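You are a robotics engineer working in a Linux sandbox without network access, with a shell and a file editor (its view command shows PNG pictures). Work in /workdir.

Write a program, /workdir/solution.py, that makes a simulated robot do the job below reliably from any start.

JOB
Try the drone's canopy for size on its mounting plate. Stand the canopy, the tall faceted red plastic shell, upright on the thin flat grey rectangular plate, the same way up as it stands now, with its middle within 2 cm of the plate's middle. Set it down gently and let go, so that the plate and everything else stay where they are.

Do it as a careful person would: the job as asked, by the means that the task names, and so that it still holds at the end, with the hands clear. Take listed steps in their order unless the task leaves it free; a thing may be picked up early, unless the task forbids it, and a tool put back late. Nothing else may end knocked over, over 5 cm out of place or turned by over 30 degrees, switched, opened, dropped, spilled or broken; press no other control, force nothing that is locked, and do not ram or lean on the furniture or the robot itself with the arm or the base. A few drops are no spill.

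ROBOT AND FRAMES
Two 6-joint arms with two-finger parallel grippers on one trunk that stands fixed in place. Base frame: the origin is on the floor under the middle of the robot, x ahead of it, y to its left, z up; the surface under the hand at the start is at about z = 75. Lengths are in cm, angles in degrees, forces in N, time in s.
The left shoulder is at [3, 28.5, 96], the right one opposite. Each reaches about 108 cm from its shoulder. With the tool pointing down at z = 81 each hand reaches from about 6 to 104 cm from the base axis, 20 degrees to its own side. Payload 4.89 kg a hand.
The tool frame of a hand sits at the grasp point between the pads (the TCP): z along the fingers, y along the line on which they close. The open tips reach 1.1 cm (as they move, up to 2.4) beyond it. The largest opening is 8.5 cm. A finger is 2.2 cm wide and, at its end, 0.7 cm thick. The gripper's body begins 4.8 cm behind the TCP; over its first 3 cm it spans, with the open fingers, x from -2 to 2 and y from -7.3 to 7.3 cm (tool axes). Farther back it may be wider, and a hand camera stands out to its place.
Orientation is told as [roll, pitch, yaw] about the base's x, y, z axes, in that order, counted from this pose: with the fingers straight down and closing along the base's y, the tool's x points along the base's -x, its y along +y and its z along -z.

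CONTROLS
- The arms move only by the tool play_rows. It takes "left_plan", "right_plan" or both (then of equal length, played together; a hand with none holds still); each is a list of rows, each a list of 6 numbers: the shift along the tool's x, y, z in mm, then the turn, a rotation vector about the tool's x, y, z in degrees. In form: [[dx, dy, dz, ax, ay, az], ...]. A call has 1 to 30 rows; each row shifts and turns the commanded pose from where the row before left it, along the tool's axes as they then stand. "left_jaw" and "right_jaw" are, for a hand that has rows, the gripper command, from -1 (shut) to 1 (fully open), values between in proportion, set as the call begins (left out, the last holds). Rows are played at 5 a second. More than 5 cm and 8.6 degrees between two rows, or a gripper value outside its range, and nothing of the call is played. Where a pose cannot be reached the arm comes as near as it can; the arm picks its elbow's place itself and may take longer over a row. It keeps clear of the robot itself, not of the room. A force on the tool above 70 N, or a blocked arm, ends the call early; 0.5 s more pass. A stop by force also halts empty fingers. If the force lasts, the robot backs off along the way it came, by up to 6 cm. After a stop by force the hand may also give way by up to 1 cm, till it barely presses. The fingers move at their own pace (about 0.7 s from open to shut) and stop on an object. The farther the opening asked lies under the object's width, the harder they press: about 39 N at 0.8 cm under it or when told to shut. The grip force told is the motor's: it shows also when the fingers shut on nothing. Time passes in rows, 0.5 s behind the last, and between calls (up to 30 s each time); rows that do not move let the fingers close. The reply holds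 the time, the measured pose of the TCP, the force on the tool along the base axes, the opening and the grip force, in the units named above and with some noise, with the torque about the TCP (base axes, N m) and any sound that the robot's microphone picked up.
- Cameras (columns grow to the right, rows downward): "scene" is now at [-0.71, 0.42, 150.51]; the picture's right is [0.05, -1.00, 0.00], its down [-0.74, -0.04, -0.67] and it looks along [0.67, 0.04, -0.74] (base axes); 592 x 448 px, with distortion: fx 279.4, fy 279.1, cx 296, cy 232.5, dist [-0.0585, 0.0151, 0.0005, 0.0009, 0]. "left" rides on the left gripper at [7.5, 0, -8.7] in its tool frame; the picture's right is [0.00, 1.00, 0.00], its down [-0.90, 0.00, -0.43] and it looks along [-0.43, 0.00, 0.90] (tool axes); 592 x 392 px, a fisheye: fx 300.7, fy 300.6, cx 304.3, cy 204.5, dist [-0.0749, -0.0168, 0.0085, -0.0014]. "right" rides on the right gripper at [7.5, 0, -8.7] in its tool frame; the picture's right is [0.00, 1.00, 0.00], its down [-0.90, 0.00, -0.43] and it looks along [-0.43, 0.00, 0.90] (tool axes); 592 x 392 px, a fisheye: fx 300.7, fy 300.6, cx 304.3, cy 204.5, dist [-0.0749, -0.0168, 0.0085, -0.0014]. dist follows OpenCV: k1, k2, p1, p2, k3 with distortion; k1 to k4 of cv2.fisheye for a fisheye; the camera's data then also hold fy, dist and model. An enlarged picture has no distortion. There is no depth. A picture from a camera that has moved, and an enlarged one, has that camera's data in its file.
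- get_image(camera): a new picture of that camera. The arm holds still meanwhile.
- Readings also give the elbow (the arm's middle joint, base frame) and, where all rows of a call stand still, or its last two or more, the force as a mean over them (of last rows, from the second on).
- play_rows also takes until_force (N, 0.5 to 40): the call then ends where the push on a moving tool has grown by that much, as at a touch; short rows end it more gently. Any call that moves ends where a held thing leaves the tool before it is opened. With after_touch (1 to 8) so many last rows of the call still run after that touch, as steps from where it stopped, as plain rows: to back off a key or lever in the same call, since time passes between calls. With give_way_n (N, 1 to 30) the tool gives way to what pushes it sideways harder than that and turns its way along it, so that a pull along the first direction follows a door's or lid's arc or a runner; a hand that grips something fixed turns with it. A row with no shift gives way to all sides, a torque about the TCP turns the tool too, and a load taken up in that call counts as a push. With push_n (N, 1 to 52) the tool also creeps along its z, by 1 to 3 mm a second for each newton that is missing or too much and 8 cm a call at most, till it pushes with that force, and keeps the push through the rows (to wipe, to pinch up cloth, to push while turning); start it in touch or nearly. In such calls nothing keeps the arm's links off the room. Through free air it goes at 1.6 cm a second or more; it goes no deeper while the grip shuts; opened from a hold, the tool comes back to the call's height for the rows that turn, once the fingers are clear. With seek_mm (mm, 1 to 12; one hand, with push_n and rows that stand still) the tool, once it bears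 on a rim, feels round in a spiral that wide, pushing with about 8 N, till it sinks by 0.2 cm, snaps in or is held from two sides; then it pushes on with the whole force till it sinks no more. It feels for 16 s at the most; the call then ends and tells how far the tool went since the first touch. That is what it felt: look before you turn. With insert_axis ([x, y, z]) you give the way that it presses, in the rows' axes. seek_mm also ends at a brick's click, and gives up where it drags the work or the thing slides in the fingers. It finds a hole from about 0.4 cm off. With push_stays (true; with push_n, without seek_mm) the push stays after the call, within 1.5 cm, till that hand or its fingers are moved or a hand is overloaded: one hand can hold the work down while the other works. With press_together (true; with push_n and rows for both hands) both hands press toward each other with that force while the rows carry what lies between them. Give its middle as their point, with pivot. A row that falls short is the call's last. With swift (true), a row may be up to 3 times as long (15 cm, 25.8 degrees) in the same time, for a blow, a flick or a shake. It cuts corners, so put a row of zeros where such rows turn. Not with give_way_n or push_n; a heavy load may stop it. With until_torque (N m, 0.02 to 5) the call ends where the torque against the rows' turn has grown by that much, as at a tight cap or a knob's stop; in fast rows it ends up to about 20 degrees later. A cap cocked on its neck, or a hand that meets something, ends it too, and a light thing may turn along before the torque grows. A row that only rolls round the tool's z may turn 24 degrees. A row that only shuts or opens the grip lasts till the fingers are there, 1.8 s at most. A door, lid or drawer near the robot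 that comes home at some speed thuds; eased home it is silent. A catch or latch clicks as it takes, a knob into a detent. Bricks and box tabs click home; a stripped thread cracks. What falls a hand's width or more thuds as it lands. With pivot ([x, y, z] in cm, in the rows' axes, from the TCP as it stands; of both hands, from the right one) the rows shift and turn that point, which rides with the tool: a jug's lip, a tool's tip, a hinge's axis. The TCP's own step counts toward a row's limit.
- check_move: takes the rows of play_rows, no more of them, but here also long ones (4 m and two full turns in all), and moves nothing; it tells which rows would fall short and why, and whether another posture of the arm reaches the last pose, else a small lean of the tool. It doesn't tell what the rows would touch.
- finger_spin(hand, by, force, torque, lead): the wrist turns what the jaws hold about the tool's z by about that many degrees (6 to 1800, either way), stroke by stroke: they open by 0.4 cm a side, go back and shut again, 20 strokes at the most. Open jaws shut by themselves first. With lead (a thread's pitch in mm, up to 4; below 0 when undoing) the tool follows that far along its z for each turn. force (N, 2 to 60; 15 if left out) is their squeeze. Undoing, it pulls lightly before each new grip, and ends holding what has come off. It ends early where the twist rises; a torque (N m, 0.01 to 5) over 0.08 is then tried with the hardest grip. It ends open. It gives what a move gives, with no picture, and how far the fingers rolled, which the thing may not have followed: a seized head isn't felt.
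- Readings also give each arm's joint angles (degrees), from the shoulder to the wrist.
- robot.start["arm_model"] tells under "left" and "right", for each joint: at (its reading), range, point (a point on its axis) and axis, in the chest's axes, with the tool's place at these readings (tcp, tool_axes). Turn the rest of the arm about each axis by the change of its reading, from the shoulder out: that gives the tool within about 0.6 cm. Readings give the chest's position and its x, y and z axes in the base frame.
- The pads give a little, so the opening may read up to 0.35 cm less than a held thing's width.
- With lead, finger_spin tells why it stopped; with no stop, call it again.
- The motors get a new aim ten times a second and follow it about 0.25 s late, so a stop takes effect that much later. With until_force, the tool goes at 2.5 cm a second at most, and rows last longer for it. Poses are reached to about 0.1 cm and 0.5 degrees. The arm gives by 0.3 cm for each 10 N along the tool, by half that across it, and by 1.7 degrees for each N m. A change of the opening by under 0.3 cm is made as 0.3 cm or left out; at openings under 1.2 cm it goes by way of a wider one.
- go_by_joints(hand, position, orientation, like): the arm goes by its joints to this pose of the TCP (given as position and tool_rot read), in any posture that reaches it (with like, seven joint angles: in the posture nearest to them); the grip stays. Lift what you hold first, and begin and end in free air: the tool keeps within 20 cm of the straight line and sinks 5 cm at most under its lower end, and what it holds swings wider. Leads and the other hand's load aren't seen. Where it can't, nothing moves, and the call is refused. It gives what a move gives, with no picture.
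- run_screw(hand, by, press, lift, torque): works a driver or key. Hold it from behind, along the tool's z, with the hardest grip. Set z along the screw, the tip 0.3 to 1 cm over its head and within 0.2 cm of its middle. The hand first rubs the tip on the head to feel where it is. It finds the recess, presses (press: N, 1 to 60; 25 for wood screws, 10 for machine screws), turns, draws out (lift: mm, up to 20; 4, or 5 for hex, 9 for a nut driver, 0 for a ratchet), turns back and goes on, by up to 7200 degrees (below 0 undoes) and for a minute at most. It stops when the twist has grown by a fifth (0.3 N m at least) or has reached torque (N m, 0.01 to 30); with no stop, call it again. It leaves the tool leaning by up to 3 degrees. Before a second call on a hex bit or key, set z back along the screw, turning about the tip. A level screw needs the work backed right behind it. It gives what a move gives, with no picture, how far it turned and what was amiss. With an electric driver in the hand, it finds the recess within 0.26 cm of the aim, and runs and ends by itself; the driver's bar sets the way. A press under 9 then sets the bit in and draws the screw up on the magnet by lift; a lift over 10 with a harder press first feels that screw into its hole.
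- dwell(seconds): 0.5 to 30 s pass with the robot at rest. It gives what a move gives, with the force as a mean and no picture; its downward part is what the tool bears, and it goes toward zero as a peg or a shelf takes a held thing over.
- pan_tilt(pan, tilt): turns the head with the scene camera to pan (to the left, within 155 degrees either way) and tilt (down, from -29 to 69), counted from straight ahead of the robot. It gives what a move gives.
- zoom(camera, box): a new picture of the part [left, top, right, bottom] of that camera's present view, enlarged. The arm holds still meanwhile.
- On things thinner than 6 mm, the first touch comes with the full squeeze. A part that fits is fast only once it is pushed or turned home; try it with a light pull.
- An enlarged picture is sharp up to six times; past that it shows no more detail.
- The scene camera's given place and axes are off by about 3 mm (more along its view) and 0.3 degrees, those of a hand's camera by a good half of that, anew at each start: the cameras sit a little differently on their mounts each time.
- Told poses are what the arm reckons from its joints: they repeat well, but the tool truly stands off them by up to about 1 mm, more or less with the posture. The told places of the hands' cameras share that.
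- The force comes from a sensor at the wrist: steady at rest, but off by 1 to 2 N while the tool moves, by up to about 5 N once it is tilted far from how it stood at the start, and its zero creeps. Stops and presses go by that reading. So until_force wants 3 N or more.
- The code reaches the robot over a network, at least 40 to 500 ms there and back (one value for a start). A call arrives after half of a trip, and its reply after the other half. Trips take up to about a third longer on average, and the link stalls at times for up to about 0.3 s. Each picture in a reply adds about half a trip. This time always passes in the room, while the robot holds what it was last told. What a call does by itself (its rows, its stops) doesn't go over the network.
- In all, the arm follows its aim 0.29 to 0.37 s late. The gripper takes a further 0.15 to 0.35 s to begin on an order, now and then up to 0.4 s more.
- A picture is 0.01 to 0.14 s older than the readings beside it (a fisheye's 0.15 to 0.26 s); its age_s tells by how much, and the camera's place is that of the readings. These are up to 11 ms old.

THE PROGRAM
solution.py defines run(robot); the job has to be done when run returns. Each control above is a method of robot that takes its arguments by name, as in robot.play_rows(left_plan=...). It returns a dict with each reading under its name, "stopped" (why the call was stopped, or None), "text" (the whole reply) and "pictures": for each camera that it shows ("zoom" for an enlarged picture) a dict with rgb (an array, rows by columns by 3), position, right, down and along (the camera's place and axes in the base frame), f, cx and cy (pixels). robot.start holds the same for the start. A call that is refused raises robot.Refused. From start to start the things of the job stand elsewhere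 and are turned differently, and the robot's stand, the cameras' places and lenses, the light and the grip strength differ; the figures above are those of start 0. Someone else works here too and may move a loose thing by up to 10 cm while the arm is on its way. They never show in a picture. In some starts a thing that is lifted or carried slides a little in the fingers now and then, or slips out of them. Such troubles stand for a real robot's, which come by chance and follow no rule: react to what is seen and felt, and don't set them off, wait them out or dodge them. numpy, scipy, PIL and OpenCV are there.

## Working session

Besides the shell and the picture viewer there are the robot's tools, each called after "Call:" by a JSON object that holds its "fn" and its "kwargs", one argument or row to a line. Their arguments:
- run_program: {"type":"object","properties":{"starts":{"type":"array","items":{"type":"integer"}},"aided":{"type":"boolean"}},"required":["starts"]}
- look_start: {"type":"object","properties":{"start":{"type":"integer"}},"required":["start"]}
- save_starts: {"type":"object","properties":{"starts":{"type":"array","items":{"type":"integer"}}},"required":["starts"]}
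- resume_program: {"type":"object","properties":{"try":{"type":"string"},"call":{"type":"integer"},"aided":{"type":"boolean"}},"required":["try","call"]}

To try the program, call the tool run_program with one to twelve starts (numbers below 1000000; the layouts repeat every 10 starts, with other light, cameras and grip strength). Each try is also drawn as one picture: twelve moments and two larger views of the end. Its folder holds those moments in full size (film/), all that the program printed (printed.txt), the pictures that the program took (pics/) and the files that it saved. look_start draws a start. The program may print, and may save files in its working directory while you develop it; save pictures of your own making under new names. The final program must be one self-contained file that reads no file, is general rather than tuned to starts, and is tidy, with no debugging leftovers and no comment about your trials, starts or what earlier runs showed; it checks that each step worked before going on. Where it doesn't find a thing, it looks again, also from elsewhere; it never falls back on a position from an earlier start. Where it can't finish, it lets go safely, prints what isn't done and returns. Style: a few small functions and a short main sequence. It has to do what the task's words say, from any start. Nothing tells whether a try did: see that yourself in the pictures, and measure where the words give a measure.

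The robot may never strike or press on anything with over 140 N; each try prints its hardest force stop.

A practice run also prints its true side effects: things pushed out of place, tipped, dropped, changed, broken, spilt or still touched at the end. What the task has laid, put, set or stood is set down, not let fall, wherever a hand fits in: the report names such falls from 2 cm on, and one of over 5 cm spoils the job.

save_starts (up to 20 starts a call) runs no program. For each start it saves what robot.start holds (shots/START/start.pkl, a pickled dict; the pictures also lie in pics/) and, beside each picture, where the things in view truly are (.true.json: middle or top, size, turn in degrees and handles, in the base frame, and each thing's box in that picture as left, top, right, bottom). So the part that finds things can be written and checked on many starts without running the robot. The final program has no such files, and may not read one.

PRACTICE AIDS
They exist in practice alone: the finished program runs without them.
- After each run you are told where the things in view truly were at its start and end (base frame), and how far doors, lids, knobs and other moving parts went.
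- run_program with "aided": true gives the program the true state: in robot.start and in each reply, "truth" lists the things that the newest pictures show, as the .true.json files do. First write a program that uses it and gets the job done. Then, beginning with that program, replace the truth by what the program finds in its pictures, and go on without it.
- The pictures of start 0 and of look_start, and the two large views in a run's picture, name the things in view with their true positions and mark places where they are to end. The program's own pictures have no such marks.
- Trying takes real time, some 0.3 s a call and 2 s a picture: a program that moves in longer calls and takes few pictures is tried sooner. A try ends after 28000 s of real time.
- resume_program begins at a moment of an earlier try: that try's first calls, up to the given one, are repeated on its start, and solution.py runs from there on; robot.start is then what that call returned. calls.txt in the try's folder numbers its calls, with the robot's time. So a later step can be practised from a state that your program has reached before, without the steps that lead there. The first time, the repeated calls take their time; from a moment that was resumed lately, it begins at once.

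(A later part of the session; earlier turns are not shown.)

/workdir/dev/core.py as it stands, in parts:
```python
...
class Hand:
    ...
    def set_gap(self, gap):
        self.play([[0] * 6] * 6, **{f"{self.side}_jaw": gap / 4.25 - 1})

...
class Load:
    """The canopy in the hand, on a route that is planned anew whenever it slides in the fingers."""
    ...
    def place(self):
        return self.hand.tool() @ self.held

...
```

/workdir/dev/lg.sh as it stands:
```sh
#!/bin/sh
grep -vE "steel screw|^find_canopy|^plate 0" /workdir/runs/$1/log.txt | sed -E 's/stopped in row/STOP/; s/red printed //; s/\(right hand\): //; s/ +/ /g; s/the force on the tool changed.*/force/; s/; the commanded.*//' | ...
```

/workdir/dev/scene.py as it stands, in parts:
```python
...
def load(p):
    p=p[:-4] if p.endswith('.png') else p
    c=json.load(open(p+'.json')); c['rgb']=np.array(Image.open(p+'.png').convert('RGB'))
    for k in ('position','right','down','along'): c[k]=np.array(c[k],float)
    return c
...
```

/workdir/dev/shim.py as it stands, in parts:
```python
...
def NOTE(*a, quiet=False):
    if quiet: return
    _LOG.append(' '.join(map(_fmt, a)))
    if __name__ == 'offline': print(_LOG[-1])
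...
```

Call:
{"fn": "run_program", "kwargs": {
  "starts": [100,101,102,103,104,105,106,107,108,109]
}}

```text
start 100: the program ran to its end; ended at 167 s after 70 calls; force stops 0; side effects: none; picture: runs/015_start100/film.png
truly, at the start (base frame, cm): red printed canopy middle [96.2, -8.4, 79.7], turned -90.0 degrees; grey mounting plate middle [87.9, -10.2, 75.6], turned -142.0 degrees; red propeller nut middle [63.6, -2.0, 94.7], turned -90.0 degrees; motor bell middle [63.6, -2.0, 92.5], turned to 0.0 degrees (shut 0.0, open 360.0); red propeller nut middle [63.6, 32.0, 94.7], turned -90.0 degrees; motor bell middle [63.6, 32.0, 92.5], turned to 0.0 degrees (shut 0.0, open 360.0); iron cord middle [60.0, -36.3, 75.4]; tied jumper wire bundle middle [69.7, -15.6, 75.8], turned -90.0 degrees; four-wire signal lead middle [65.7, -11.9, 75.8], turned -90.0 degrees; spare radio receiver middle [62.0, 0.6, 76.3], turned -63.0 degrees; red battery lead middle [71.7, 16.3, 78.5]; black battery lead middle [71.5, 16.7, 78.3]; soldering iron middle [77.0, -13.8, 76.3], turned -136.0 degrees; quadcopter middle [80.0, 16.4, 83.9], turned -90.0 degrees; five-wire signal lead middle [60.7, -5.6, 75.7], turned -90.0 degrees; flight battery's amber socket middle [71.2, 21.0, 76.6], turned -28.0 degrees
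truly, at the end (base frame, cm): red printed canopy middle [86.7, -10.4, 80.4], turned -81.0 degrees; grey mounting plate middle [87.9, -10.2, 75.6], turned -142.0 degrees; red propeller nut middle [63.6, -2.0, 94.7], turned -90.0 degrees; red propeller nut middle [96.4, -2.0, 94.7], turned -90.0 degrees; motor bell middle [96.4, -2.0, 92.5], turned to 0.0 degrees (shut 0.0, open 360.0); motor bell middle [63.6, -2.0, 92.5], turned to 0.0 degrees (shut 0.0, open 360.0); tail light button middle [92.5, -18.4, 78.7], slid to -0.0 (shut 0.0, open 0.2); blue painter's tape middle [94.6, -21.0, 80.0], turned -98.0 degrees; red tail light middle [91.5, -15.2, 77.4], turned -100.0 degrees; red propeller nut middle [63.6, 32.0, 94.7], turned -90.0 degrees; motor bell middle [63.6, 32.0, 92.5], turned to 0.0 degrees (shut 0.0, open 360.0); soldering iron middle [77.0, -13.8, 76.3], turned -136.0 degrees; long steel screw middle [84.6, -7.0, 75.7], turned -50.0 degrees; long steel screw middle [85.1, -6.1, 75.7], turned -47.0 degrees; long steel screw middle [85.1, -5.4, 75.7], turned -44.0 degrees; long steel screw middle [85.3, -4.7, 75.7], turned -45.0 degrees
truly, parts that move: motor bell turns from 0 (shut) to 360 (open) degrees: 0 at the start, 0 to 0 on the way, 0 at the end; motor bell turns from 0 (shut) to 360 (open) degrees: 0 at the start, 0 to 0 on the way, 0 at the end; motor bell turns from 0 (shut) to 360 (open) degrees: 0 at the start, 0 to 0 on the way, 0 at the end; tail light button slides from 0 (shut) to 2 (open) mm: -0 at the start, -0 to -0 on the way, -0 at the end; soldering station power button slides from 0 (shut) to 2 (open) mm: -0 at the start, -0 to -0 on the way, -0 at the end; 9 mm box's right catch turns from 0 (shut) to 80 (open) degrees: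 -0 at the start, -0 to -0 on the way, -0 at the end; motor bell turns from 0 (shut) to 360 (open) degrees: 0 at the start, 0 to 0 on the way, 0 at the end; temperature dial turns from -60 (shut) to 60 (open) degrees: -60 at the start, -60 to -60 on the way, -60 at the end
Done: the canopy stands on the plate.

start 101: the program ran to its end; ended at 172 s after 70 calls; force stops 0; side effects: none; picture: runs/015_start101/film.png
truly, at the start (base frame, cm): red printed canopy middle [101.2, -3.4, 79.7], turned -90.0 degrees; grey mounting plate middle [92.9, -5.2, 75.6], turned -142.0 degrees; red propeller nut middle [68.6, 3.0, 94.7], turned -90.0 degrees; motor bell middle [68.6, 3.0, 92.5], turned to 0.0 degrees (shut 0.0, open 360.0); spare radio receiver middle [67.0, 5.6, 76.3], turned -63.0 degrees; iron cord middle [65.0, -31.3, 75.4]; motor bell middle [68.6, 37.1, 92.5], turned to 0.0 degrees (shut 0.0, open 360.0); grey parts dish middle [46.5, -47.0, 76.0], turned -90.0 degrees; five-wire signal lead middle [65.7, -0.6, 75.7], turned -90.0 degrees; red battery lead middle [76.7, 21.4, 78.5]; black battery lead middle [76.5, 21.7, 78.3]; flight battery's amber socket middle [76.2, 26.0, 76.6], turned -28.0 degrees; quadcopter's amber plug middle [76.8, 27.2, 76.7], turned -28.0 degrees; long-nose pliers middle [69.5, 34.4, 75.9], turned -85.0 degrees; quadcopter middle [85.0, 21.4, 83.9], turned -90.0 degrees; black power lead middle [77.7, 29.8, 78.1]
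truly, at the end (base frame, cm): red printed canopy middle [92.0, -5.3, 80.4], turned -76.0 degrees; grey mounting plate middle [92.9, -5.2, 75.6], turned -142.0 degrees; red propeller nut middle [101.4, 3.0, 94.7], turned -90.0 degrees; motor bell middle [101.4, 3.0, 92.5], turned to 0.0 degrees (shut 0.0, open 360.0); red propeller nut middle [68.6, 3.0, 94.7], turned -90.0 degrees; motor bell middle [68.6, 3.0, 92.5], turned to 0.0 degrees (shut 0.0, open 360.0); tail light button middle [97.5, -13.4, 78.7], slid to -0.0 (shut 0.0, open 0.2); blue painter's tape middle [99.6, -16.0, 80.0], turned -98.0 degrees; red tail light middle [96.5, -10.1, 77.4], turned -100.0 degrees; spare radio receiver middle [67.0, 5.6, 76.3], turned -63.0 degrees; soldering iron middle [82.0, -8.8, 76.3], turned -136.0 degrees; long steel screw middle [89.6, -2.0, 75.7], turned -50.0 degrees; long steel screw middle [90.1, -1.1, 75.7], turned -47.0 degrees; long steel screw middle [90.1, -0.3, 75.7], turned -44.0 degrees; long steel screw middle [90.3, 0.3, 75.7], turned -45.0 degrees; screwdriver bit middle [81.2, -3.1, 75.7], turned 85.0 degrees
truly, parts that move: motor bell turns from 0 (shut) to 360 (open) degrees: 0 at the start, 0 to 0 on the way, 0 at the end; motor bell turns from 0 (shut) to 360 (open) degrees: 0 at the start, 0 to 0 on the way, 0 at the end; motor bell turns from 0 (shut) to 360 (open) degrees: 0 at the start, 0 to 0 on the way, 0 at the end; tail light button slides from 0 (shut) to 2 (open) mm: -0 at the start, -0 to -0 on the way, -0 at the end; soldering station power button slides from 0 (shut) to 2 (open) mm: -0 at the start, -0 to -0 on the way, -0 at the end; 9 mm box's right catch turns from 0 (shut) to 80 (open) degrees: -0 at the start, -0 to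 -0 on the way, -0 at the end; motor bell turns from 0 (shut) to 360 (open) degrees: 0 at the start, 0 to 0 on the way, 0 at the end; temperature dial turns from -60 (shut) to 60 (open) degrees: -60 at the start, -60 to -60 on the way, -60 at the end
Done: the canopy stands on the plate.

start 102: the program ran to its end; ended at 154 s after 70 calls; force stops 0; side effects: none; picture: runs/015_start102/film.png
truly, at the start (base frame, cm): red printed canopy middle [96.2, -3.4, 79.7], turned -90.0 degrees; grey mounting plate middle [87.9, -5.2, 75.6], turned -142.0 degrees; red propeller nut middle [63.6, 37.0, 94.7], turned -90.0 degrees; motor bell middle [63.6, 37.0, 92.5], turned to 0.0 degrees (shut 0.0, open 360.0); quadcopter middle [80.0, 21.4, 83.9], turned -90.0 degrees; red propeller nut middle [63.6, 3.0, 94.7], turned -90.0 degrees; motor bell middle [63.6, 3.0, 92.5], turned to 0.0 degrees (shut 0.0, open 360.0); red battery lead middle [71.7, 21.3, 78.5]; black battery lead middle [71.5, 21.7, 78.3]; flight battery middle [77.4, 19.2, 81.4], turned -90.0 degrees; red power lead middle [73.2, 29.4, 78.1]; black power lead middle [72.7, 29.8, 78.1]; flight battery's amber socket middle [71.2, 26.0, 76.6], turned -28.0 degrees; quadcopter's amber plug middle [71.8, 27.2, 76.7], turned -28.0 degrees; iron cord middle [60.0, -31.3, 75.4]; white towel middle [77.2, 19.5, 75.4], its own corners [[69.0, 65.0, 75.3], [47.4, -16.0, 75.3], [85.2, -26.1, 75.3], [107.1, 54.9, 75.3]], 98% lying open
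truly, at the end (base frame, cm): red printed canopy middle [86.8, -5.3, 80.4], turned -80.0 degrees; grey mounting plate middle [87.9, -5.2, 75.6], turned -142.0 degrees; red propeller nut middle [63.6, 37.0, 94.7], turned -90.0 degrees; motor bell middle [63.6, 37.0, 92.5], turned to 0.0 degrees (shut 0.0, open 360.0); quadcopter middle [80.0, 21.4, 83.9], turned -90.0 degrees; red propeller nut middle [96.4, 3.0, 94.7], turned -90.0 degrees; motor bell middle [96.4, 3.0, 92.5], turned to 0.0 degrees (shut 0.0, open 360.0); red propeller nut middle [63.6, 3.0, 94.7], turned -90.0 degrees; tail light button middle [92.5, -13.4, 78.7], slid to -0.0 (shut 0.0, open 0.2); red battery lead middle [71.7, 21.3, 78.5]; motor bell middle [63.6, 3.0, 92.5], turned to 0.0 degrees (shut 0.0, open 360.0); blue painter's tape middle [94.6, -16.0, 80.0], turned -98.0 degrees; black battery lead middle [71.5, 21.7, 78.3]; flight battery middle [77.4, 19.2, 81.4], turned -90.0 degrees; red tail light middle [91.5, -10.2, 77.4], turned -100.0 degrees; red power lead middle [73.2, 29.4, 78.1]
truly, parts that move: motor bell turns from 0 (shut) to 360 (open) degrees: 0 at the start, 0 to 0 on the way, 0 at the end; motor bell turns from 0 (shut) to 360 (open) degrees: 0 at the start, 0 to 0 on the way, 0 at the end; motor bell turns from 0 (shut) to 360 (open) degrees: 0 at the start, 0 to 0 on the way, 0 at the end; tail light button slides from 0 (shut) to 2 (open) mm: -0 at the start, -0 to -0 on the way, -0 at the end; motor bell turns from 0 (shut) to 360 (open) degrees: 0 at the start, 0 to 0 on the way, 0 at the end
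Done: the canopy stands on the plate.

start 103: the program ran to its end; ended at 150 s after 70 calls; force stops 0; side effects: none; picture: runs/015_start103/film.png
truly, at the start (base frame, cm): red printed canopy middle [96.2, -8.4, 79.7], turned -90.0 degrees; grey mounting plate middle [87.9, -10.2, 75.6], turned -142.0 degrees; red propeller nut middle [63.6, 32.1, 94.7], turned -90.0 degrees; red propeller nut middle [63.6, -2.0, 94.7], turned -90.0 degrees; motor bell middle [63.6, 32.1, 92.5], turned to 0.0 degrees (shut 0.0, open 360.0); motor bell middle [63.6, -2.0, 92.5], turned to 0.0 degrees (shut 0.0, open 360.0); iron cord middle [60.0, -36.3, 75.4]; soldering station power button middle [75.7, -51.2, 81.4], slid to -0.0 (shut 0.0, open 0.2); temperature dial middle [74.9, -50.4, 77.6], turned to -60.0 degrees (shut -60.0, open 60.0); iron stand middle [63.0, -57.0, 77.3], turned 0.0 degrees; soldering station middle [81.6, -48.0, 79.4], turned -90.0 degrees; spare radio receiver middle [62.0, 0.6, 76.3], turned -63.0 degrees; quadcopter middle [80.0, 16.4, 83.9], turned -90.0 degrees; red battery lead middle [71.7, 16.4, 78.5]; black battery lead middle [71.5, 16.7, 78.3]; grey parts dish middle [41.5, -52.0, 76.0], turned -90.0 degrees
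truly, at the end (base frame, cm): red printed canopy middle [86.6, -10.4, 80.4], turned -81.0 degrees; grey mounting plate middle [87.9, -10.2, 75.6], turned -142.0 degrees; red propeller nut middle [96.4, -2.0, 94.7], turned -90.0 degrees; motor bell middle [96.4, -2.0, 92.5], turned to 0.0 degrees (shut 0.0, open 360.0); tail light button middle [92.5, -18.4, 78.7], slid to -0.0 (shut 0.0, open 0.2); blue painter's tape middle [94.6, -21.0, 80.0], turned -98.0 degrees; red propeller nut middle [63.6, 32.1, 94.7], turned -90.0 degrees; red propeller nut middle [63.6, -2.0, 94.7], turned -90.0 degrees; red tail light middle [91.5, -15.1, 77.4], turned -100.0 degrees; motor bell middle [63.6, 32.1, 92.5], turned to 0.0 degrees (shut 0.0, open 360.0); motor bell middle [63.6, -2.0, 92.5], turned to 0.0 degrees (shut 0.0, open 360.0); soldering iron middle [77.0, -13.8, 76.3], turned -136.0 degrees; long steel screw middle [84.6, -7.0, 75.7], turned -50.0 degrees; long steel screw middle [85.1, -6.1, 75.7], turned -47.0 degrees; long steel screw middle [85.1, -5.3, 75.7], turned -44.0 degrees; long steel screw middle [85.3, -4.7, 75.7], turned -45.0 degrees
truly, parts that move: motor bell turns from 0 (shut) to 360 (open) degrees: 0 at the start, 0 to 0 on the way, 0 at the end; motor bell turns from 0 (shut) to 360 (open) degrees: 0 at the start, 0 to 0 on the way, 0 at the end; soldering station power button slides from 0 (shut) to 2 (open) mm: -0 at the start, -0 to -0 on the way, -0 at the end; temperature dial turns from -60 (shut) to 60 (open) degrees: -60 at the start, -60 to -60 on the way, -60 at the end; motor bell turns from 0 (shut) to 360 (open) degrees: 0 at the start, 0 to 0 on the way, 0 at the end; tail light button slides from 0 (shut) to 2 (open) mm: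 -0 at the start, -0 to -0 on the way, -0 at the end; 9 mm box's right catch turns from 0 (shut) to 80 (open) degrees: -0 at the start, -0 to -0 on the way, -0 at the end; motor bell turns from 0 (shut) to 360 (open) degrees: 0 at the start, 0 to 0 on the way, 0 at the end
Done: the canopy stands on the plate.

start 104: the program ran to its end; ended at 257 s after 105 calls; force stops 0; side effects: none; picture: runs/015_start104/film.png
truly, at the start (base frame, cm): red printed canopy middle [101.2, -3.4, 79.7], turned -90.0 degrees; grey mounting plate middle [92.9, -5.2, 75.6], turned -142.0 degrees; red propeller nut middle [68.6, 37.0, 94.7], turned -90.0 degrees; motor bell middle [68.6, 37.0, 92.5], turned to 0.0 degrees (shut 0.0, open 360.0); red propeller nut middle [68.6, 3.0, 94.7], turned -90.0 degrees; motor bell middle [68.6, 3.0, 92.5], turned to 0.0 degrees (shut 0.0, open 360.0); spare radio receiver middle [67.0, 5.6, 76.3], turned -63.0 degrees; red battery lead middle [76.7, 21.3, 78.5]; iron cord middle [65.0, -31.3, 75.4]; black battery lead middle [76.5, 21.7, 78.3]; quadcopter middle [85.0, 21.4, 83.9], turned -90.0 degrees; flight battery's amber socket middle [76.2, 26.0, 76.6], turned -28.0 degrees; quadcopter's amber plug middle [76.8, 27.2, 76.7], turned -28.0 degrees; black power lead middle [77.7, 29.8, 78.1]; red power lead middle [78.2, 29.4, 78.1]; long-nose pliers middle [69.5, 34.4, 75.9], turned -85.0 degrees
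truly, at the end (base frame, cm): red printed canopy middle [91.8, -5.5, 80.4], turned -79.0 degrees; grey mounting plate middle [92.9, -5.2, 75.6], turned -142.0 degrees; red propeller nut middle [101.4, 3.0, 94.7], turned -90.0 degrees; red propeller nut middle [68.6, 37.0, 94.7], turned -90.0 degrees; motor bell middle [101.4, 3.0, 92.5], turned to 0.0 degrees (shut 0.0, open 360.0); motor bell middle [68.6, 37.0, 92.5], turned to 0.0 degrees (shut 0.0, open 360.0); red propeller nut middle [68.6, 3.0, 94.7], turned -90.0 degrees; motor bell middle [68.6, 3.0, 92.5], turned to 0.0 degrees (shut 0.0, open 360.0); tail light button middle [97.5, -13.4, 78.7], slid to -0.0 (shut 0.0, open 0.2); blue painter's tape middle [99.6, -16.0, 80.0], turned -98.0 degrees; red tail light middle [96.5, -10.2, 77.4], turned -100.0 degrees; soldering iron middle [82.0, -8.8, 76.3], turned -136.0 degrees; long steel screw middle [89.6, -2.0, 75.7], turned -50.0 degrees; long steel screw middle [90.1, -1.1, 75.7], turned -47.0 degrees; long steel screw middle [90.1, -0.4, 75.7], turned -44.0 degrees; long steel screw middle [90.3, 0.3, 75.7], turned -45.0 degrees
truly, parts that move: motor bell turns from 0 (shut) to 360 (open) degrees: 0 at the start, 0 to 0 on the way, 0 at the end; motor bell turns from 0 (shut) to 360 (open) degrees: 0 at the start, 0 to 0 on the way, 0 at the end; motor bell turns from 0 (shut) to 360 (open) degrees: 0 at the start, 0 to 0 on the way, 0 at the end; tail light button slides from 0 (shut) to 2 (open) mm: -0 at the start, -0 to -0 on the way, -0 at the end; motor bell turns from 0 (shut) to 360 (open) degrees: 0 at the start, 0 to 0 on the way, 0 at the end; soldering station power button slides from 0 (shut) to 2 (open) mm: -0 at the start, -0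 to -0 on the way, -0 at the end; temperature dial turns from -60 (shut) to 60 (open) degrees: -60 at the start, -60 to -60 on the way, -60 at the end
Looking again: the canopy has slipped out.
Done: the canopy stands on the plate.

start 105: the program ran to its end; ended at 170 s after 78 calls; force stops 0; side effects: none; picture: runs/015_start105/film.png
truly, at the start (base frame, cm): red printed canopy middle [96.2, -3.4, 79.7], turned -90.0 degrees; grey mounting plate middle [87.9, -5.2, 75.6], turned -142.0 degrees; red propeller nut middle [63.6, 37.1, 94.7], turned -90.0 degrees; motor bell middle [63.6, 37.1, 92.5], turned to 0.0 degrees (shut 0.0, open 360.0); quadcopter middle [80.0, 21.4, 83.9], turned -90.0 degrees; black power lead middle [72.7, 29.8, 78.1]; red power lead middle [73.2, 29.5, 78.1]; red battery lead middle [71.7, 21.4, 78.5]; black battery lead middle [71.5, 21.7, 78.3]; quadcopter's amber plug middle [71.8, 27.2, 76.7], turned -28.0 degrees; flight battery's amber socket middle [71.2, 26.0, 76.6], turned -28.0 degrees; long-nose pliers middle [64.5, 34.4, 75.9], turned -85.0 degrees; pliers handle middle [66.2, 36.0, 75.9], turned to -0.0 degrees (shut 0.0, open 35.0); flight battery middle [77.4, 19.2, 81.4], turned -90.0 degrees; soldering station power button middle [75.7, -46.2, 81.4], slid to -0.0 (shut 0.0, open 0.2); blue spudger middle [70.2, 40.7, 75.7], turned -106.0 degrees
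truly, at the end (base frame, cm): red printed canopy middle [86.7, -5.5, 80.4], turned -80.0 degrees; grey mounting plate middle [87.7, -5.1, 75.6], turned -140.0 degrees; red propeller nut middle [63.6, 37.1, 94.7], turned -90.0 degrees; motor bell middle [63.6, 37.1, 92.5], turned to 0.0 degrees (shut 0.0, open 360.0); red propeller nut middle [96.4, 3.0, 94.7], turned -90.0 degrees; motor bell middle [96.4, 3.0, 92.5], turned to 0.0 degrees (shut 0.0, open 360.0); quadcopter middle [80.0, 21.4, 83.9], turned -90.0 degrees; black power lead middle [72.7, 29.8, 78.1]; red power lead middle [73.2, 29.5, 78.1]; red battery lead middle [71.7, 21.4, 78.5]; black battery lead middle [71.5, 21.7, 78.3]; quadcopter's amber plug middle [71.8, 27.2, 76.7], turned -28.0 degrees; flight battery's amber socket middle [71.2, 26.0, 76.6], turned -28.0 degrees; tail light button middle [92.5, -13.4, 78.7], slid to -0.0 (shut 0.0, open 0.2); long-nose pliers middle [64.5, 34.4, 75.9], turned -85.0 degrees; pliers handle middle [66.2, 36.0, 75.9], turned to -0.0 degrees (shut 0.0, open 35.0)
truly, parts that move: motor bell turns from 0 (shut) to 360 (open) degrees: 0 at the start, 0 to 0 on the way, 0 at the end; pliers handle turns from 0 (shut) to 35 (open) degrees: -0 at the start, -0 to -0 on the way, -0 at the end; soldering station power button slides from 0 (shut) to 2 (open) mm: -0 at the start, -0 to -0 on the way, -0 at the end; motor bell turns from 0 (shut) to 360 (open) degrees: 0 at the start, 0 to 0 on the way, 0 at the end; motor bell turns from 0 (shut) to 360 (open) degrees: 0 at the start, 0 to 0 on the way, 0 at the end; tail light button slides from 0 (shut) to 2 (open) mm: -0 at the start, -0 to -0 on the way, -0 at the end; motor bell turns from 0 (shut) to 360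 (open) degrees: 0 at the start, 0 to 0 on the way, 0 at the end
Done: the canopy stands on the plate.

start 106: the program ran to its end; ended at 157 s after 74 calls; force stops 0; side effects: none; picture: runs/015_start106/film.png
truly, at the start (base frame, cm): red printed canopy middle [96.2, -8.4, 79.7], turned -90.0 degrees; grey mounting plate middle [87.9, -10.2, 75.6], turned -142.0 degrees; red propeller nut middle [63.6, 32.0, 94.7], turned -90.0 degrees; motor bell middle [63.6, 32.0, 92.5], turned to 0.0 degrees (shut 0.0, open 360.0); red propeller nut middle [63.6, -2.0, 94.7], turned -90.0 degrees; motor bell middle [63.6, -2.0, 92.5], turned to 0.0 degrees (shut 0.0, open 360.0); quadcopter middle [80.0, 16.4, 83.9], turned -90.0 degrees; iron cord middle [60.0, -36.3, 75.4]; red battery lead middle [71.7, 16.3, 78.5]; black battery lead middle [71.5, 16.7, 78.3]; soldering station power button middle [75.7, -51.2, 81.4], slid to -0.0 (shut 0.0, open 0.2); flight battery middle [77.4, 14.2, 81.4], turned -90.0 degrees; flight battery's amber socket middle [71.2, 21.0, 76.6], turned -28.0 degrees; black power lead middle [72.7, 24.8, 78.1]; red power lead middle [73.2, 24.4, 78.1]; spare radio receiver middle [62.0, 0.6, 76.3], turned -63.0 degrees
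truly, at the end (base frame, cm): red printed canopy middle [86.9, -10.1, 80.4], turned -82.0 degrees; grey mounting plate middle [87.9, -10.2, 75.6], turned -142.0 degrees; red propeller nut middle [96.4, -2.0, 94.7], turned -90.0 degrees; red propeller nut middle [63.6, 32.0, 94.7], turned -90.0 degrees; motor bell middle [96.4, -2.0, 92.5], turned to 0.0 degrees (shut 0.0, open 360.0); motor bell middle [63.6, 32.0, 92.5], turned to 0.0 degrees (shut 0.0, open 360.0); red propeller nut middle [63.6, -2.0, 94.7], turned -90.0 degrees; motor bell middle [63.6, -2.0, 92.5], turned to 0.0 degrees (shut 0.0, open 360.0); tail light button middle [92.5, -18.4, 78.7], slid to -0.0 (shut 0.0, open 0.2); blue painter's tape middle [94.6, -21.0, 80.0], turned -98.0 degrees; red tail light middle [91.5, -15.2, 77.4], turned -100.0 degrees; soldering iron middle [77.0, -13.8, 76.3], turned -136.0 degrees; quadcopter middle [80.0, 16.4, 83.9], turned -90.0 degrees; long steel screw middle [84.6, -7.0, 75.7], turned -50.0 degrees; long steel screw middle [85.1, -6.1, 75.7], turned -47.0 degrees; long steel screw middle [85.1, -5.4, 75.7], turned -44.0 degrees
truly, parts that move: motor bell turns from 0 (shut) to 360 (open) degrees: 0 at the start, 0 to 0 on the way, 0 at the end; motor bell turns from 0 (shut) to 360 (open) degrees: 0 at the start, 0 to 0 on the way, 0 at the end; soldering station power button slides from 0 (shut) to 2 (open) mm: -0 at the start, -0 to -0 on the way, -0 at the end; motor bell turns from 0 (shut) to 360 (open) degrees: 0 at the start, 0 to 0 on the way, 0 at the end; tail light button slides from 0 (shut) to 2 (open) mm: -0 at the start, -0 to -0 on the way, -0 at the end; motor bell turns from 0 (shut) to 360 (open) degrees: 0 at the start,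 0 to 0 on the way, 0 at the end; 9 mm box's right catch turns from 0 (shut) to 80 (open) degrees: -0 at the start, -0 to -0 on the way, -0 at the end; 9 mm box's left catch turns from 0 (shut) to 80 (open) degrees: -0 at the start, -0 to -0 on the way, -0 at the end
Done: the canopy stands on the plate.

start 107: the program ran to its end; ended at 178 s after 76 calls; force stops 0; side effects: none; picture: runs/015_start107/film.png
truly, at the start (base frame, cm): red printed canopy middle [101.2, -3.4, 79.7], turned -90.0 degrees; grey mounting plate middle [92.9, -5.2, 75.6], turned -142.0 degrees; red propeller nut middle [68.6, 37.0, 94.7], turned -90.0 degrees; motor bell middle [68.6, 37.0, 92.5], turned to 0.0 degrees (shut 0.0, open 360.0); red propeller nut middle [68.6, 3.0, 94.7], turned -90.0 degrees; motor bell middle [68.6, 3.0, 92.5], turned to 0.0 degrees (shut 0.0, open 360.0); red battery lead middle [76.7, 21.3, 78.5]; black battery lead middle [76.5, 21.7, 78.3]; quadcopter middle [85.0, 21.4, 83.9], turned -90.0 degrees; spare radio receiver middle [67.0, 5.6, 76.3], turned -63.0 degrees; flight battery's amber socket middle [76.2, 26.0, 76.6], turned -28.0 degrees; long-nose pliers middle [69.5, 34.4, 75.9], turned -85.0 degrees; black power lead middle [77.7, 29.8, 78.1]; red power lead middle [78.2, 29.4, 78.1]; quadcopter's amber plug middle [76.8, 27.2, 76.7], turned -28.0 degrees; pliers handle middle [71.2, 36.0, 75.9], turned to -0.0 degrees (shut 0.0, open 35.0)
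truly, at the end (base frame, cm): red printed canopy middle [91.8, -5.4, 80.4], turned -80.0 degrees; grey mounting plate middle [92.9, -5.2, 75.6], turned -142.0 degrees; red propeller nut middle [68.6, 37.0, 94.7], turned -90.0 degrees; motor bell middle [68.6, 37.0, 92.5], turned to 0.0 degrees (shut 0.0, open 360.0); red propeller nut middle [101.4, 3.0, 94.7], turned -90.0 degrees; motor bell middle [101.4, 3.0, 92.5], turned to 0.0 degrees (shut 0.0, open 360.0); tail light button middle [97.5, -13.4, 78.7], slid to -0.0 (shut 0.0, open 0.2); blue painter's tape middle [99.6, -16.0, 80.0], turned -98.0 degrees; red tail light middle [96.5, -10.2, 77.4], turned -100.0 degrees; red propeller nut middle [68.6, 3.0, 94.7], turned -90.0 degrees; motor bell middle [68.6, 3.0, 92.5], turned to 0.0 degrees (shut 0.0, open 360.0); soldering iron middle [82.0, -8.8, 76.3], turned -136.0 degrees; long steel screw middle [89.6, -2.0, 75.7], turned -50.0 degrees; long steel screw middle [90.1, -1.1, 75.7], turned -47.0 degrees; long steel screw middle [90.1, -0.4, 75.7], turned -44.0 degrees; long steel screw middle [90.3, 0.3, 75.7], turned -45.0 degrees
truly, parts that move: motor bell turns from 0 (shut) to 360 (open) degrees: 0 at the start, 0 to 0 on the way, 0 at the end; motor bell turns from 0 (shut) to 360 (open) degrees: 0 at the start, 0 to 0 on the way, 0 at the end; pliers handle turns from 0 (shut) to 35 (open) degrees: -0 at the start, -0 to -0 on the way, -0 at the end; motor bell turns from 0 (shut) to 360 (open) degrees: 0 at the start, 0 to 0 on the way, 0 at the end; tail light button slides from 0 (shut) to 2 (open) mm: -0 at the start, -0 to -0 on the way, -0 at the end; soldering station power button slides from 0 (shut) to 2 (open) mm: -0 at the start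, -0 to -0 on the way, -0 at the end; motor bell turns from 0 (shut) to 360 (open) degrees: 0 at the start, 0 to 0 on the way, 0 at the end; temperature dial turns from -60 (shut) to 60 (open) degrees: -60 at the start, -60 to -60 on the way, -60 at the end
Done: the canopy stands on the plate.

start 108: the program ran to its end; ended at 173 s after 70 calls; force stops 0; side effects: none; picture: runs/015_start108/film.png
truly, at the start (base frame, cm): red printed canopy middle [96.2, -3.4, 79.7], turned -90.0 degrees; grey mounting plate middle [87.9, -5.2, 75.6], turned -142.0 degrees; motor bell middle [63.6, 37.0, 92.5], turned to 0.0 degrees (shut 0.0, open 360.0); red propeller nut middle [63.6, 3.0, 94.7], turned -90.0 degrees; motor bell middle [63.6, 3.0, 92.5], turned to 0.0 degrees (shut 0.0, open 360.0); red battery lead middle [71.7, 21.3, 78.5]; black battery lead middle [71.5, 21.7, 78.3]; long-nose pliers middle [64.5, 34.4, 75.9], turned -85.0 degrees; black power lead middle [72.7, 29.8, 78.1]; flight battery's amber socket middle [71.2, 26.0, 76.6], turned -28.0 degrees; pliers handle middle [66.2, 36.0, 75.9], turned to -0.0 degrees (shut 0.0, open 35.0); red power lead middle [73.2, 29.4, 78.1]; quadcopter's amber plug middle [71.8, 27.2, 76.7], turned -28.0 degrees; quadcopter middle [80.0, 21.4, 83.9], turned -90.0 degrees; spare radio receiver middle [62.0, 5.6, 76.3], turned -63.0 degrees; flight battery middle [77.4, 19.2, 81.4], turned -90.0 degrees
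truly, at the end (base frame, cm): red printed canopy middle [86.6, -5.4, 80.4], turned -80.0 degrees; grey mounting plate middle [87.9, -5.2, 75.6], turned -142.0 degrees; motor bell middle [63.6, 37.0, 92.5], turned to 0.0 degrees (shut 0.0, open 360.0); red propeller nut middle [96.4, 3.0, 94.7], turned -90.0 degrees; motor bell middle [96.4, 3.0, 92.5], turned to 0.0 degrees (shut 0.0, open 360.0); tail light button middle [92.5, -13.4, 78.7], slid to -0.0 (shut 0.0, open 0.2); blue painter's tape middle [94.6, -16.0, 80.0], turned -98.0 degrees; red tail light middle [91.5, -10.2, 77.4], turned -100.0 degrees; soldering iron middle [77.0, -8.8, 76.3], turned -136.0 degrees; red propeller nut middle [63.6, 3.0, 94.7], turned -90.0 degrees; long steel screw middle [84.6, -2.0, 75.7], turned -50.0 degrees; long steel screw middle [85.1, -1.1, 75.7], turned -47.0 degrees; motor bell middle [63.6, 3.0, 92.5], turned to 0.0 degrees (shut 0.0, open 360.0); long steel screw middle [85.1, -0.4, 75.7], turned -44.0 degrees; long steel screw middle [85.3, 0.3, 75.7], turned -45.0 degrees; screwdriver bit middle [76.2, -3.1, 75.7], turned 85.0 degrees
truly, parts that move: motor bell turns from 0 (shut) to 360 (open) degrees: 0 at the start, 0 to 0 on the way, 0 at the end; motor bell turns from 0 (shut) to 360 (open) degrees: 0 at the start, 0 to 0 on the way, 0 at the end; pliers handle turns from 0 (shut) to 35 (open) degrees: -0 at the start, -0 to -0 on the way, -0 at the end; motor bell turns from 0 (shut) to 360 (open) degrees: 0 at the start, 0 to 0 on the way, 0 at the end; tail light button slides from 0 (shut) to 2 (open) mm: -0 at the start, -0 to -0 on the way, -0 at the end; motor bell turns from 0 (shut) to 360 (open) degrees: 0 at the start, 0 to 0 on the way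, 0 at the end; soldering station power button slides from 0 (shut) to 2 (open) mm: -0 at the start, -0 to -0 on the way, -0 at the end
Done: the canopy stands on the plate.

start 109: the program ran to its end; ended at 151 s after 70 calls; force stops 0; side effects: none; picture: runs/015_start109/film.png
truly, at the start (base frame, cm): red printed canopy middle [96.2, -8.4, 79.7], turned -90.0 degrees; grey mounting plate middle [87.9, -10.2, 75.6], turned -142.0 degrees; red propeller nut middle [63.6, -2.0, 94.7], turned -90.0 degrees; soldering station power button middle [75.7, -51.2, 81.4], slid to -0.0 (shut 0.0, open 0.2); motor bell middle [63.6, -2.0, 92.5], turned to 0.0 degrees (shut 0.0, open 360.0); soldering station middle [81.6, -48.0, 79.4], turned -90.0 degrees; red propeller nut middle [63.6, 32.1, 94.7], turned -90.0 degrees; temperature dial middle [74.9, -50.4, 77.6], turned to -60.0 degrees (shut -60.0, open 60.0); motor bell middle [63.6, 32.1, 92.5], turned to 0.0 degrees (shut 0.0, open 360.0); iron cord middle [60.0, -36.3, 75.4]; iron stand middle [63.0, -57.0, 77.3], turned 0.0 degrees; spare radio receiver middle [62.0, 0.6, 76.3], turned -63.0 degrees; red battery lead middle [71.7, 16.4, 78.5]; black battery lead middle [71.5, 16.7, 78.3]; quadcopter middle [80.0, 16.4, 83.9], turned -90.0 degrees; tied jumper wire bundle middle [69.7, -15.5, 75.8], turned -90.0 degrees
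truly, at the end (base frame, cm): red printed canopy middle [86.7, -10.3, 80.4], turned -80.0 degrees; grey mounting plate middle [87.9, -10.2, 75.6], turned -142.0 degrees; red propeller nut middle [96.4, -2.0, 94.7], turned -90.0 degrees; motor bell middle [96.4, -2.0, 92.5], turned to 0.0 degrees (shut 0.0, open 360.0); red propeller nut middle [63.6, -2.0, 94.7], turned -90.0 degrees; motor bell middle [63.6, -2.0, 92.5], turned to 0.0 degrees (shut 0.0, open 360.0); tail light button middle [92.5, -18.4, 78.7], slid to -0.0 (shut 0.0, open 0.2); blue painter's tape middle [94.6, -21.0, 80.0], turned -98.0 degrees; red tail light middle [91.5, -15.1, 77.4], turned -100.0 degrees; red propeller nut middle [63.6, 32.1, 94.7], turned -90.0 degrees; motor bell middle [63.6, 32.1, 92.5], turned to 0.0 degrees (shut 0.0, open 360.0); soldering iron middle [77.0, -13.8, 76.3], turned -136.0 degrees; long steel screw middle [84.6, -7.0, 75.7], turned -50.0 degrees; long steel screw middle [85.1, -6.1, 75.7], turned -47.0 degrees; long steel screw middle [85.1, -5.3, 75.7], turned -44.0 degrees; long steel screw middle [85.3, -4.7, 75.7], turned -45.0 degrees
truly, parts that move: soldering station power button slides from 0 (shut) to 2 (open) mm: -0 at the start, -0 to -0 on the way, -0 at the end; motor bell turns from 0 (shut) to 360 (open) degrees: 0 at the start, 0 to 0 on the way, 0 at the end; temperature dial turns from -60 (shut) to 60 (open) degrees: -60 at the start, -60 to -60 on the way, -60 at the end; motor bell turns from 0 (shut) to 360 (open) degrees: 0 at the start, 0 to 0 on the way, 0 at the end; motor bell turns from 0 (shut) to 360 (open) degrees: 0 at the start, 0 to 0 on the way, 0 at the end; tail light button slides from 0 (shut) to 2 (open) mm: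 -0 at the start, -0 to -0 on the way, -0 at the end; 9 mm box's right catch turns from 0 (shut) to 80 (open) degrees: -0 at the start, -0 to -0 on the way, -0 at the end; motor bell turns from 0 (shut) to 360 (open) degrees: 0 at the start, 0 to 0 on the way, 0 at the end
Done: the canopy stands on the plate.
```

```bash
cd /workdir; cp dev/core.py dev/core_v4.py; dev/lg.sh 015_start104 7,60; for s in 105 106 107; do echo $s; dev/lg.sh 015_start$s 10,70 | grep -E "STOP|^route|^glimpse|^track.* (0\.[3-9]|[1-9]\.).$" ; done; grep -h "^glimpse" runs/015*/log.txt | awk '{print $2}' | sort | head -5 | tr '\n' ' '; grep -h "^track" runs/015*/log.txt | awk '{print $2}' | sort | head -8 | tr '\n' ' '; echo; grep -h "^plate" runs/015*/log.txt | awk '{print $2}' | sort | tr '\n' ' '; echo;  grep -h "^find_canopy" runs/015*/log.txt | awk '{print $2"/"$4}' | sort | head -12| tr '\n' ' '
```

```text
track 0.98 [101.23 -3.59 74.88] [ 0.2 0.7 45.3] 0.11
 28 t 87.00 [102.82, -2.32, 79.69] F [-3.8, -1.5, 1.8] gap 4.67 22.80 
track 0.96 [101.26 -3.56 74.96] [ 0.5 0.2 45.5] 0.19
glimpse 0.91 [92.41 -5.19 75.7 ]
route 40.35 (1, -3.0, 10, 0) [(0.52, 1.28)] off [-1.1 -0.2] 55.11
 32 t 92.90 [102.78, -2.22, 81.39] F [-2.9, -1.2, 1.6] gap 4.55 22.70 
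track 0.98 [101.34 -3.35 75.66] [ 0.4 0.3 44.5] 1.09
route 41.70 (1, -3.0, 10, 0) [(0.52, 1.02)] off [-1.1 -0.2] 55.11
 34 t 97.10 [102.62, -2.29, 82.4] F [-3.7, -1.0, 1.6] gap 4.55 0.10 
PRINT Looking again: the canopy has slipped out.
 35 t 99.90 [102.6, -2.27, 82.43] F [-2.9, -1.4, 2.0] gap 6.76 0.00 
 36 t 104.40 [97.79, -7.12, 88.32] F [-3.8, -0.8, 1.4] gap 6.76 0.00 
stands_on [ 8.6 -3.16 -0.88] 9.17 0.73
glimpse 0.98 [92.04 -5.29 75.85]
grip 0 [0.58 1.23]
 59 t 171.40 [98.3, -6.45, 85.47] F [-3.5, -0.6, 1.9] gap 6.76 0.00 
track 0.99 [101.58 -2.69 74.97] [ 0.3 0.7 46.6] 0.05
 61 t 176.30 [103.09, -1.44, 79.76] F [-3.3, -1.7, 2.4] gap 6.76 0.10 
track 0.99 [101.56 -2.75 74.97] [ 0.3 0.7 46.8] 0.09
 63 t 179.30 [103.11, -1.46, 79.76] F [-3.5, -1.9, 2.4] gap 4.67 22.70 
track 0.98 [101.68 -2.71 74.99] [ 0.1 -0.3 46.4] 0.16
glimpse 0.98 [92.26 -5.25 75.85]
route 40.03 (1, -3.0, 10, 0) [(0.49, 1.03)] off [-0.96 -0.22] 56.49
 67 t 184.50 [103.03, -1.34, 81.53] F [-3.3, -1.2, 1.6] gap 4.67 22.20 
track 0.97 [101.54 -2.6 76.85] [ 0.6 0.5 47. ] 0.08
 69 t 187.70 [100.38, 1.02, 81.95] F [-2.9, -2.1, 1.8] gap 4.67 22.60 
track 0.90 [98.35 0.2 77.3 ] [ 9.5 0.4 48.2] 0.12
 71 t 190.10 [98.69, 0.55, 81.99] F [-2.9, -2.2, 1.6] gap 4.67 22.00 
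track 0.94 [96.63 -0.26 77.29] [10.4 0.1 49.9] 0.08
 73 t 192.40 [96.84, 0.09, 82.07] F [-3.7, -1.5, 1.2] gap 4.67 22.30 
track 0.96 [94.85 -0.73 77.41] [10.3 -0.5 51.7] 0.09
 75 t 194.80 [95.22, -0.32, 82.01] F [-2.4, -1.0, 0.9] gap 4.67 23.20 
track 0.94 [93.21 -1.3 77.31] [ 9.9 0.2 53.2] 0.08
glimpse 0.96 [92.44 -5.47 75.85]
 79 t 197.20 [95.21, -0.32, 81.97] F [-3.0, -2.1, 1.8] gap 4.67 23.60 
track 0.91 [93.18 -1.25 77.28] [10.4 -0. 53.3] 0.04
 81 t 199.60 [93.47, -0.8, 82.08] F [-3.0, -1.6, 1.7] gap 4.67 22.20 
track 0.91 [91.48 -1.81 77.41] [10.2 0.1 55.1] 0.07
 83 t 203.00 [92.54, -4.13, 81.61] F [-3.5, -1.3, 2.1] gap 4.67 22.70 
track 0.77 [91.3 -5.69 76.79] [-0.2 0.4 56.1] 0.08
 85 t 205.20 [93.08, -3.99, 81.2] F [-3.8, -1.2, 1.9] gap 4.67 22.20 
 86 t 207.80 [93.1, -3.99, 80.39] F [-3.5, -0.1, 3.7] gap 4.67 22.60 STOP 9 force
track 0.80 [91.94 -5.54 75.52] [-0.4 0. 56.6] 0.06
stands_on [-0.85 0.38 -0.33] 0.93 0.45
 88 t 210.80 [93.09, -4.01, 80.34] F [-2.9, -1.3, 2.3] gap 6.76 0.00 
 89 t 212.90 [93.09, -4.01, 80.34] F [-2.9, -1.4, 2.3] gap 6.76 0.10 
 90 t 217.40 [89.15, -9.74, 86.03] F [-2.7, -1.5, 1.6] gap 6.76 0.10 
stands_on [-0.96 0.44 -0.19] 1.06 0.71
PRINT Done: the canopy stands on the plate.
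cpu 61.82
105
glimpse 0.91 [87.24 -4.17 75.85]
route 38.64 (1, -3.5, 10, 0) [(0.55, 1.12)] off [-1.13 -0.3 ] 54.73
route 44.64 (1, -3.5, 0, -5) [(0.55, 0.95)] off [-1.13 -0.3 ] 54.73
glimpse 0.68 [87.34 -4.34 75.85]
track 0.93 [87.48 -1.15 76.95] [-0.1 -6.1 53.2] 0.37
route 42.43 (1, -3.5, 0, -5) [(0.55, 1.11)] off [-1.13 -0.3 ] 54.73
 59 t 126.80 [88.27, -4.36, 82.36] F [1.2, -0.5, 1.2] gap 4.12 32.30 STOP 8 force
106
glimpse 0.96 [ 86.43 -10.44 76. ]
route 40.09 (1, -3.0, 10, 0) [(0.45, 1.36)] off [-0.8 -0.09] 55.11
track 0.92 [88.04 -5.89 77.33] [10.8 0.7 50.5] 0.40
route 40.09 (1, -3.0, 10, 0) [(0.45, 1.25)] off [-0.8 -0.09] 55.11
glimpse 0.93 [ 86.41 -10.58 76. ]
 55 t 115.10 [88.43, -8.31, 80.89] F [0.2, 2.3, 0.7] gap 4.52 30.70 STOP 8 force
107
glimpse 0.92 [90.81 -5.34 76.3 ]
route 41.24 (1, -3.0, 10, 0) [(0.5, 1.29)] off [-1.04 -0.26] 54.88
glimpse 0.91 [90.75 -5.26 76.3 ]
track 0.79 [91.43 -5.36 77.18] [-0.3 -3.9 54.4] 0.66
route 44.92 (1, -3.0, 10, -5) [(0.51, 1.29)] off [-1.04 -0.26] 54.88
track 0.94 [91.39 -2.06 78.13] [ 9.9 -1.7 54.2] 0.61
route 41.24 (1, -3.0, 10, 0) [(0.5, 1.19)] off [-1.04 -0.26] 54.88
 57 t 131.60 [93.06, -4.04, 80.94] F [-1.9, 1.2, 1.3] gap 4.60 41.80 STOP 9 force
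0.68 0.83 0.85 0.87 0.90 0.75 0.75 0.76 0.77 0.77 0.78 0.78 0.79 
0.18 0.19 0.20 0.21 0.22 0.23 0.23 0.23 0.24 0.24 0.44 0.45 0.47 0.47 0.47 0.47 0.48 0.48 0.48 0.48 0.49 
0.87/1.03 0.89/1.03 0.91/1.02 0.92/1.03 0.92/1.06 0.93/1.06 0.94/1.04 0.94/1.04 0.94/1.07 0.94/1.07 0.95/1.03 0.95/1.04 
```

```bash
cd /workdir/dev; cat > drop.py <<'E'

_has_slid = Load.has_slid
_state = {'n': 0}
def _dropping(self):
    k = int(abs(self.hand.robot.start['left_position'][0]) * 100 + .5) % 6 + 1
    if _state['n'] == 0 and self.passed == k - 1 and norm((self.place() - self.route[k])[:3, 3]) < .4:
        _state['n'] = 1; NOTE('DROP at stop', k); self.hand.set_gap(5.05)
    return _has_slid(self)
Load.has_slid = _dropping
E
cat core.py shim.py drop.py > ../solution.py; python3 - <<'E'
import pickle
for s in range(20):
    d=pickle.load(open(f'/workdir/shots/{s}/start.pkl','rb')); print(s,int(abs(d['left_position'][0])*100+.5)%6+1,end='; ')
E
```

```text
0 4; 1 4; 2 1; 3 1; 4 4; 5 3; 6 1; 7 6; 8 4; 9 1; 10 2; 11 4; 12 6; 13 4; 14 2; 15 5; 16 5; 17 3; 18 3; 19 5; 
```

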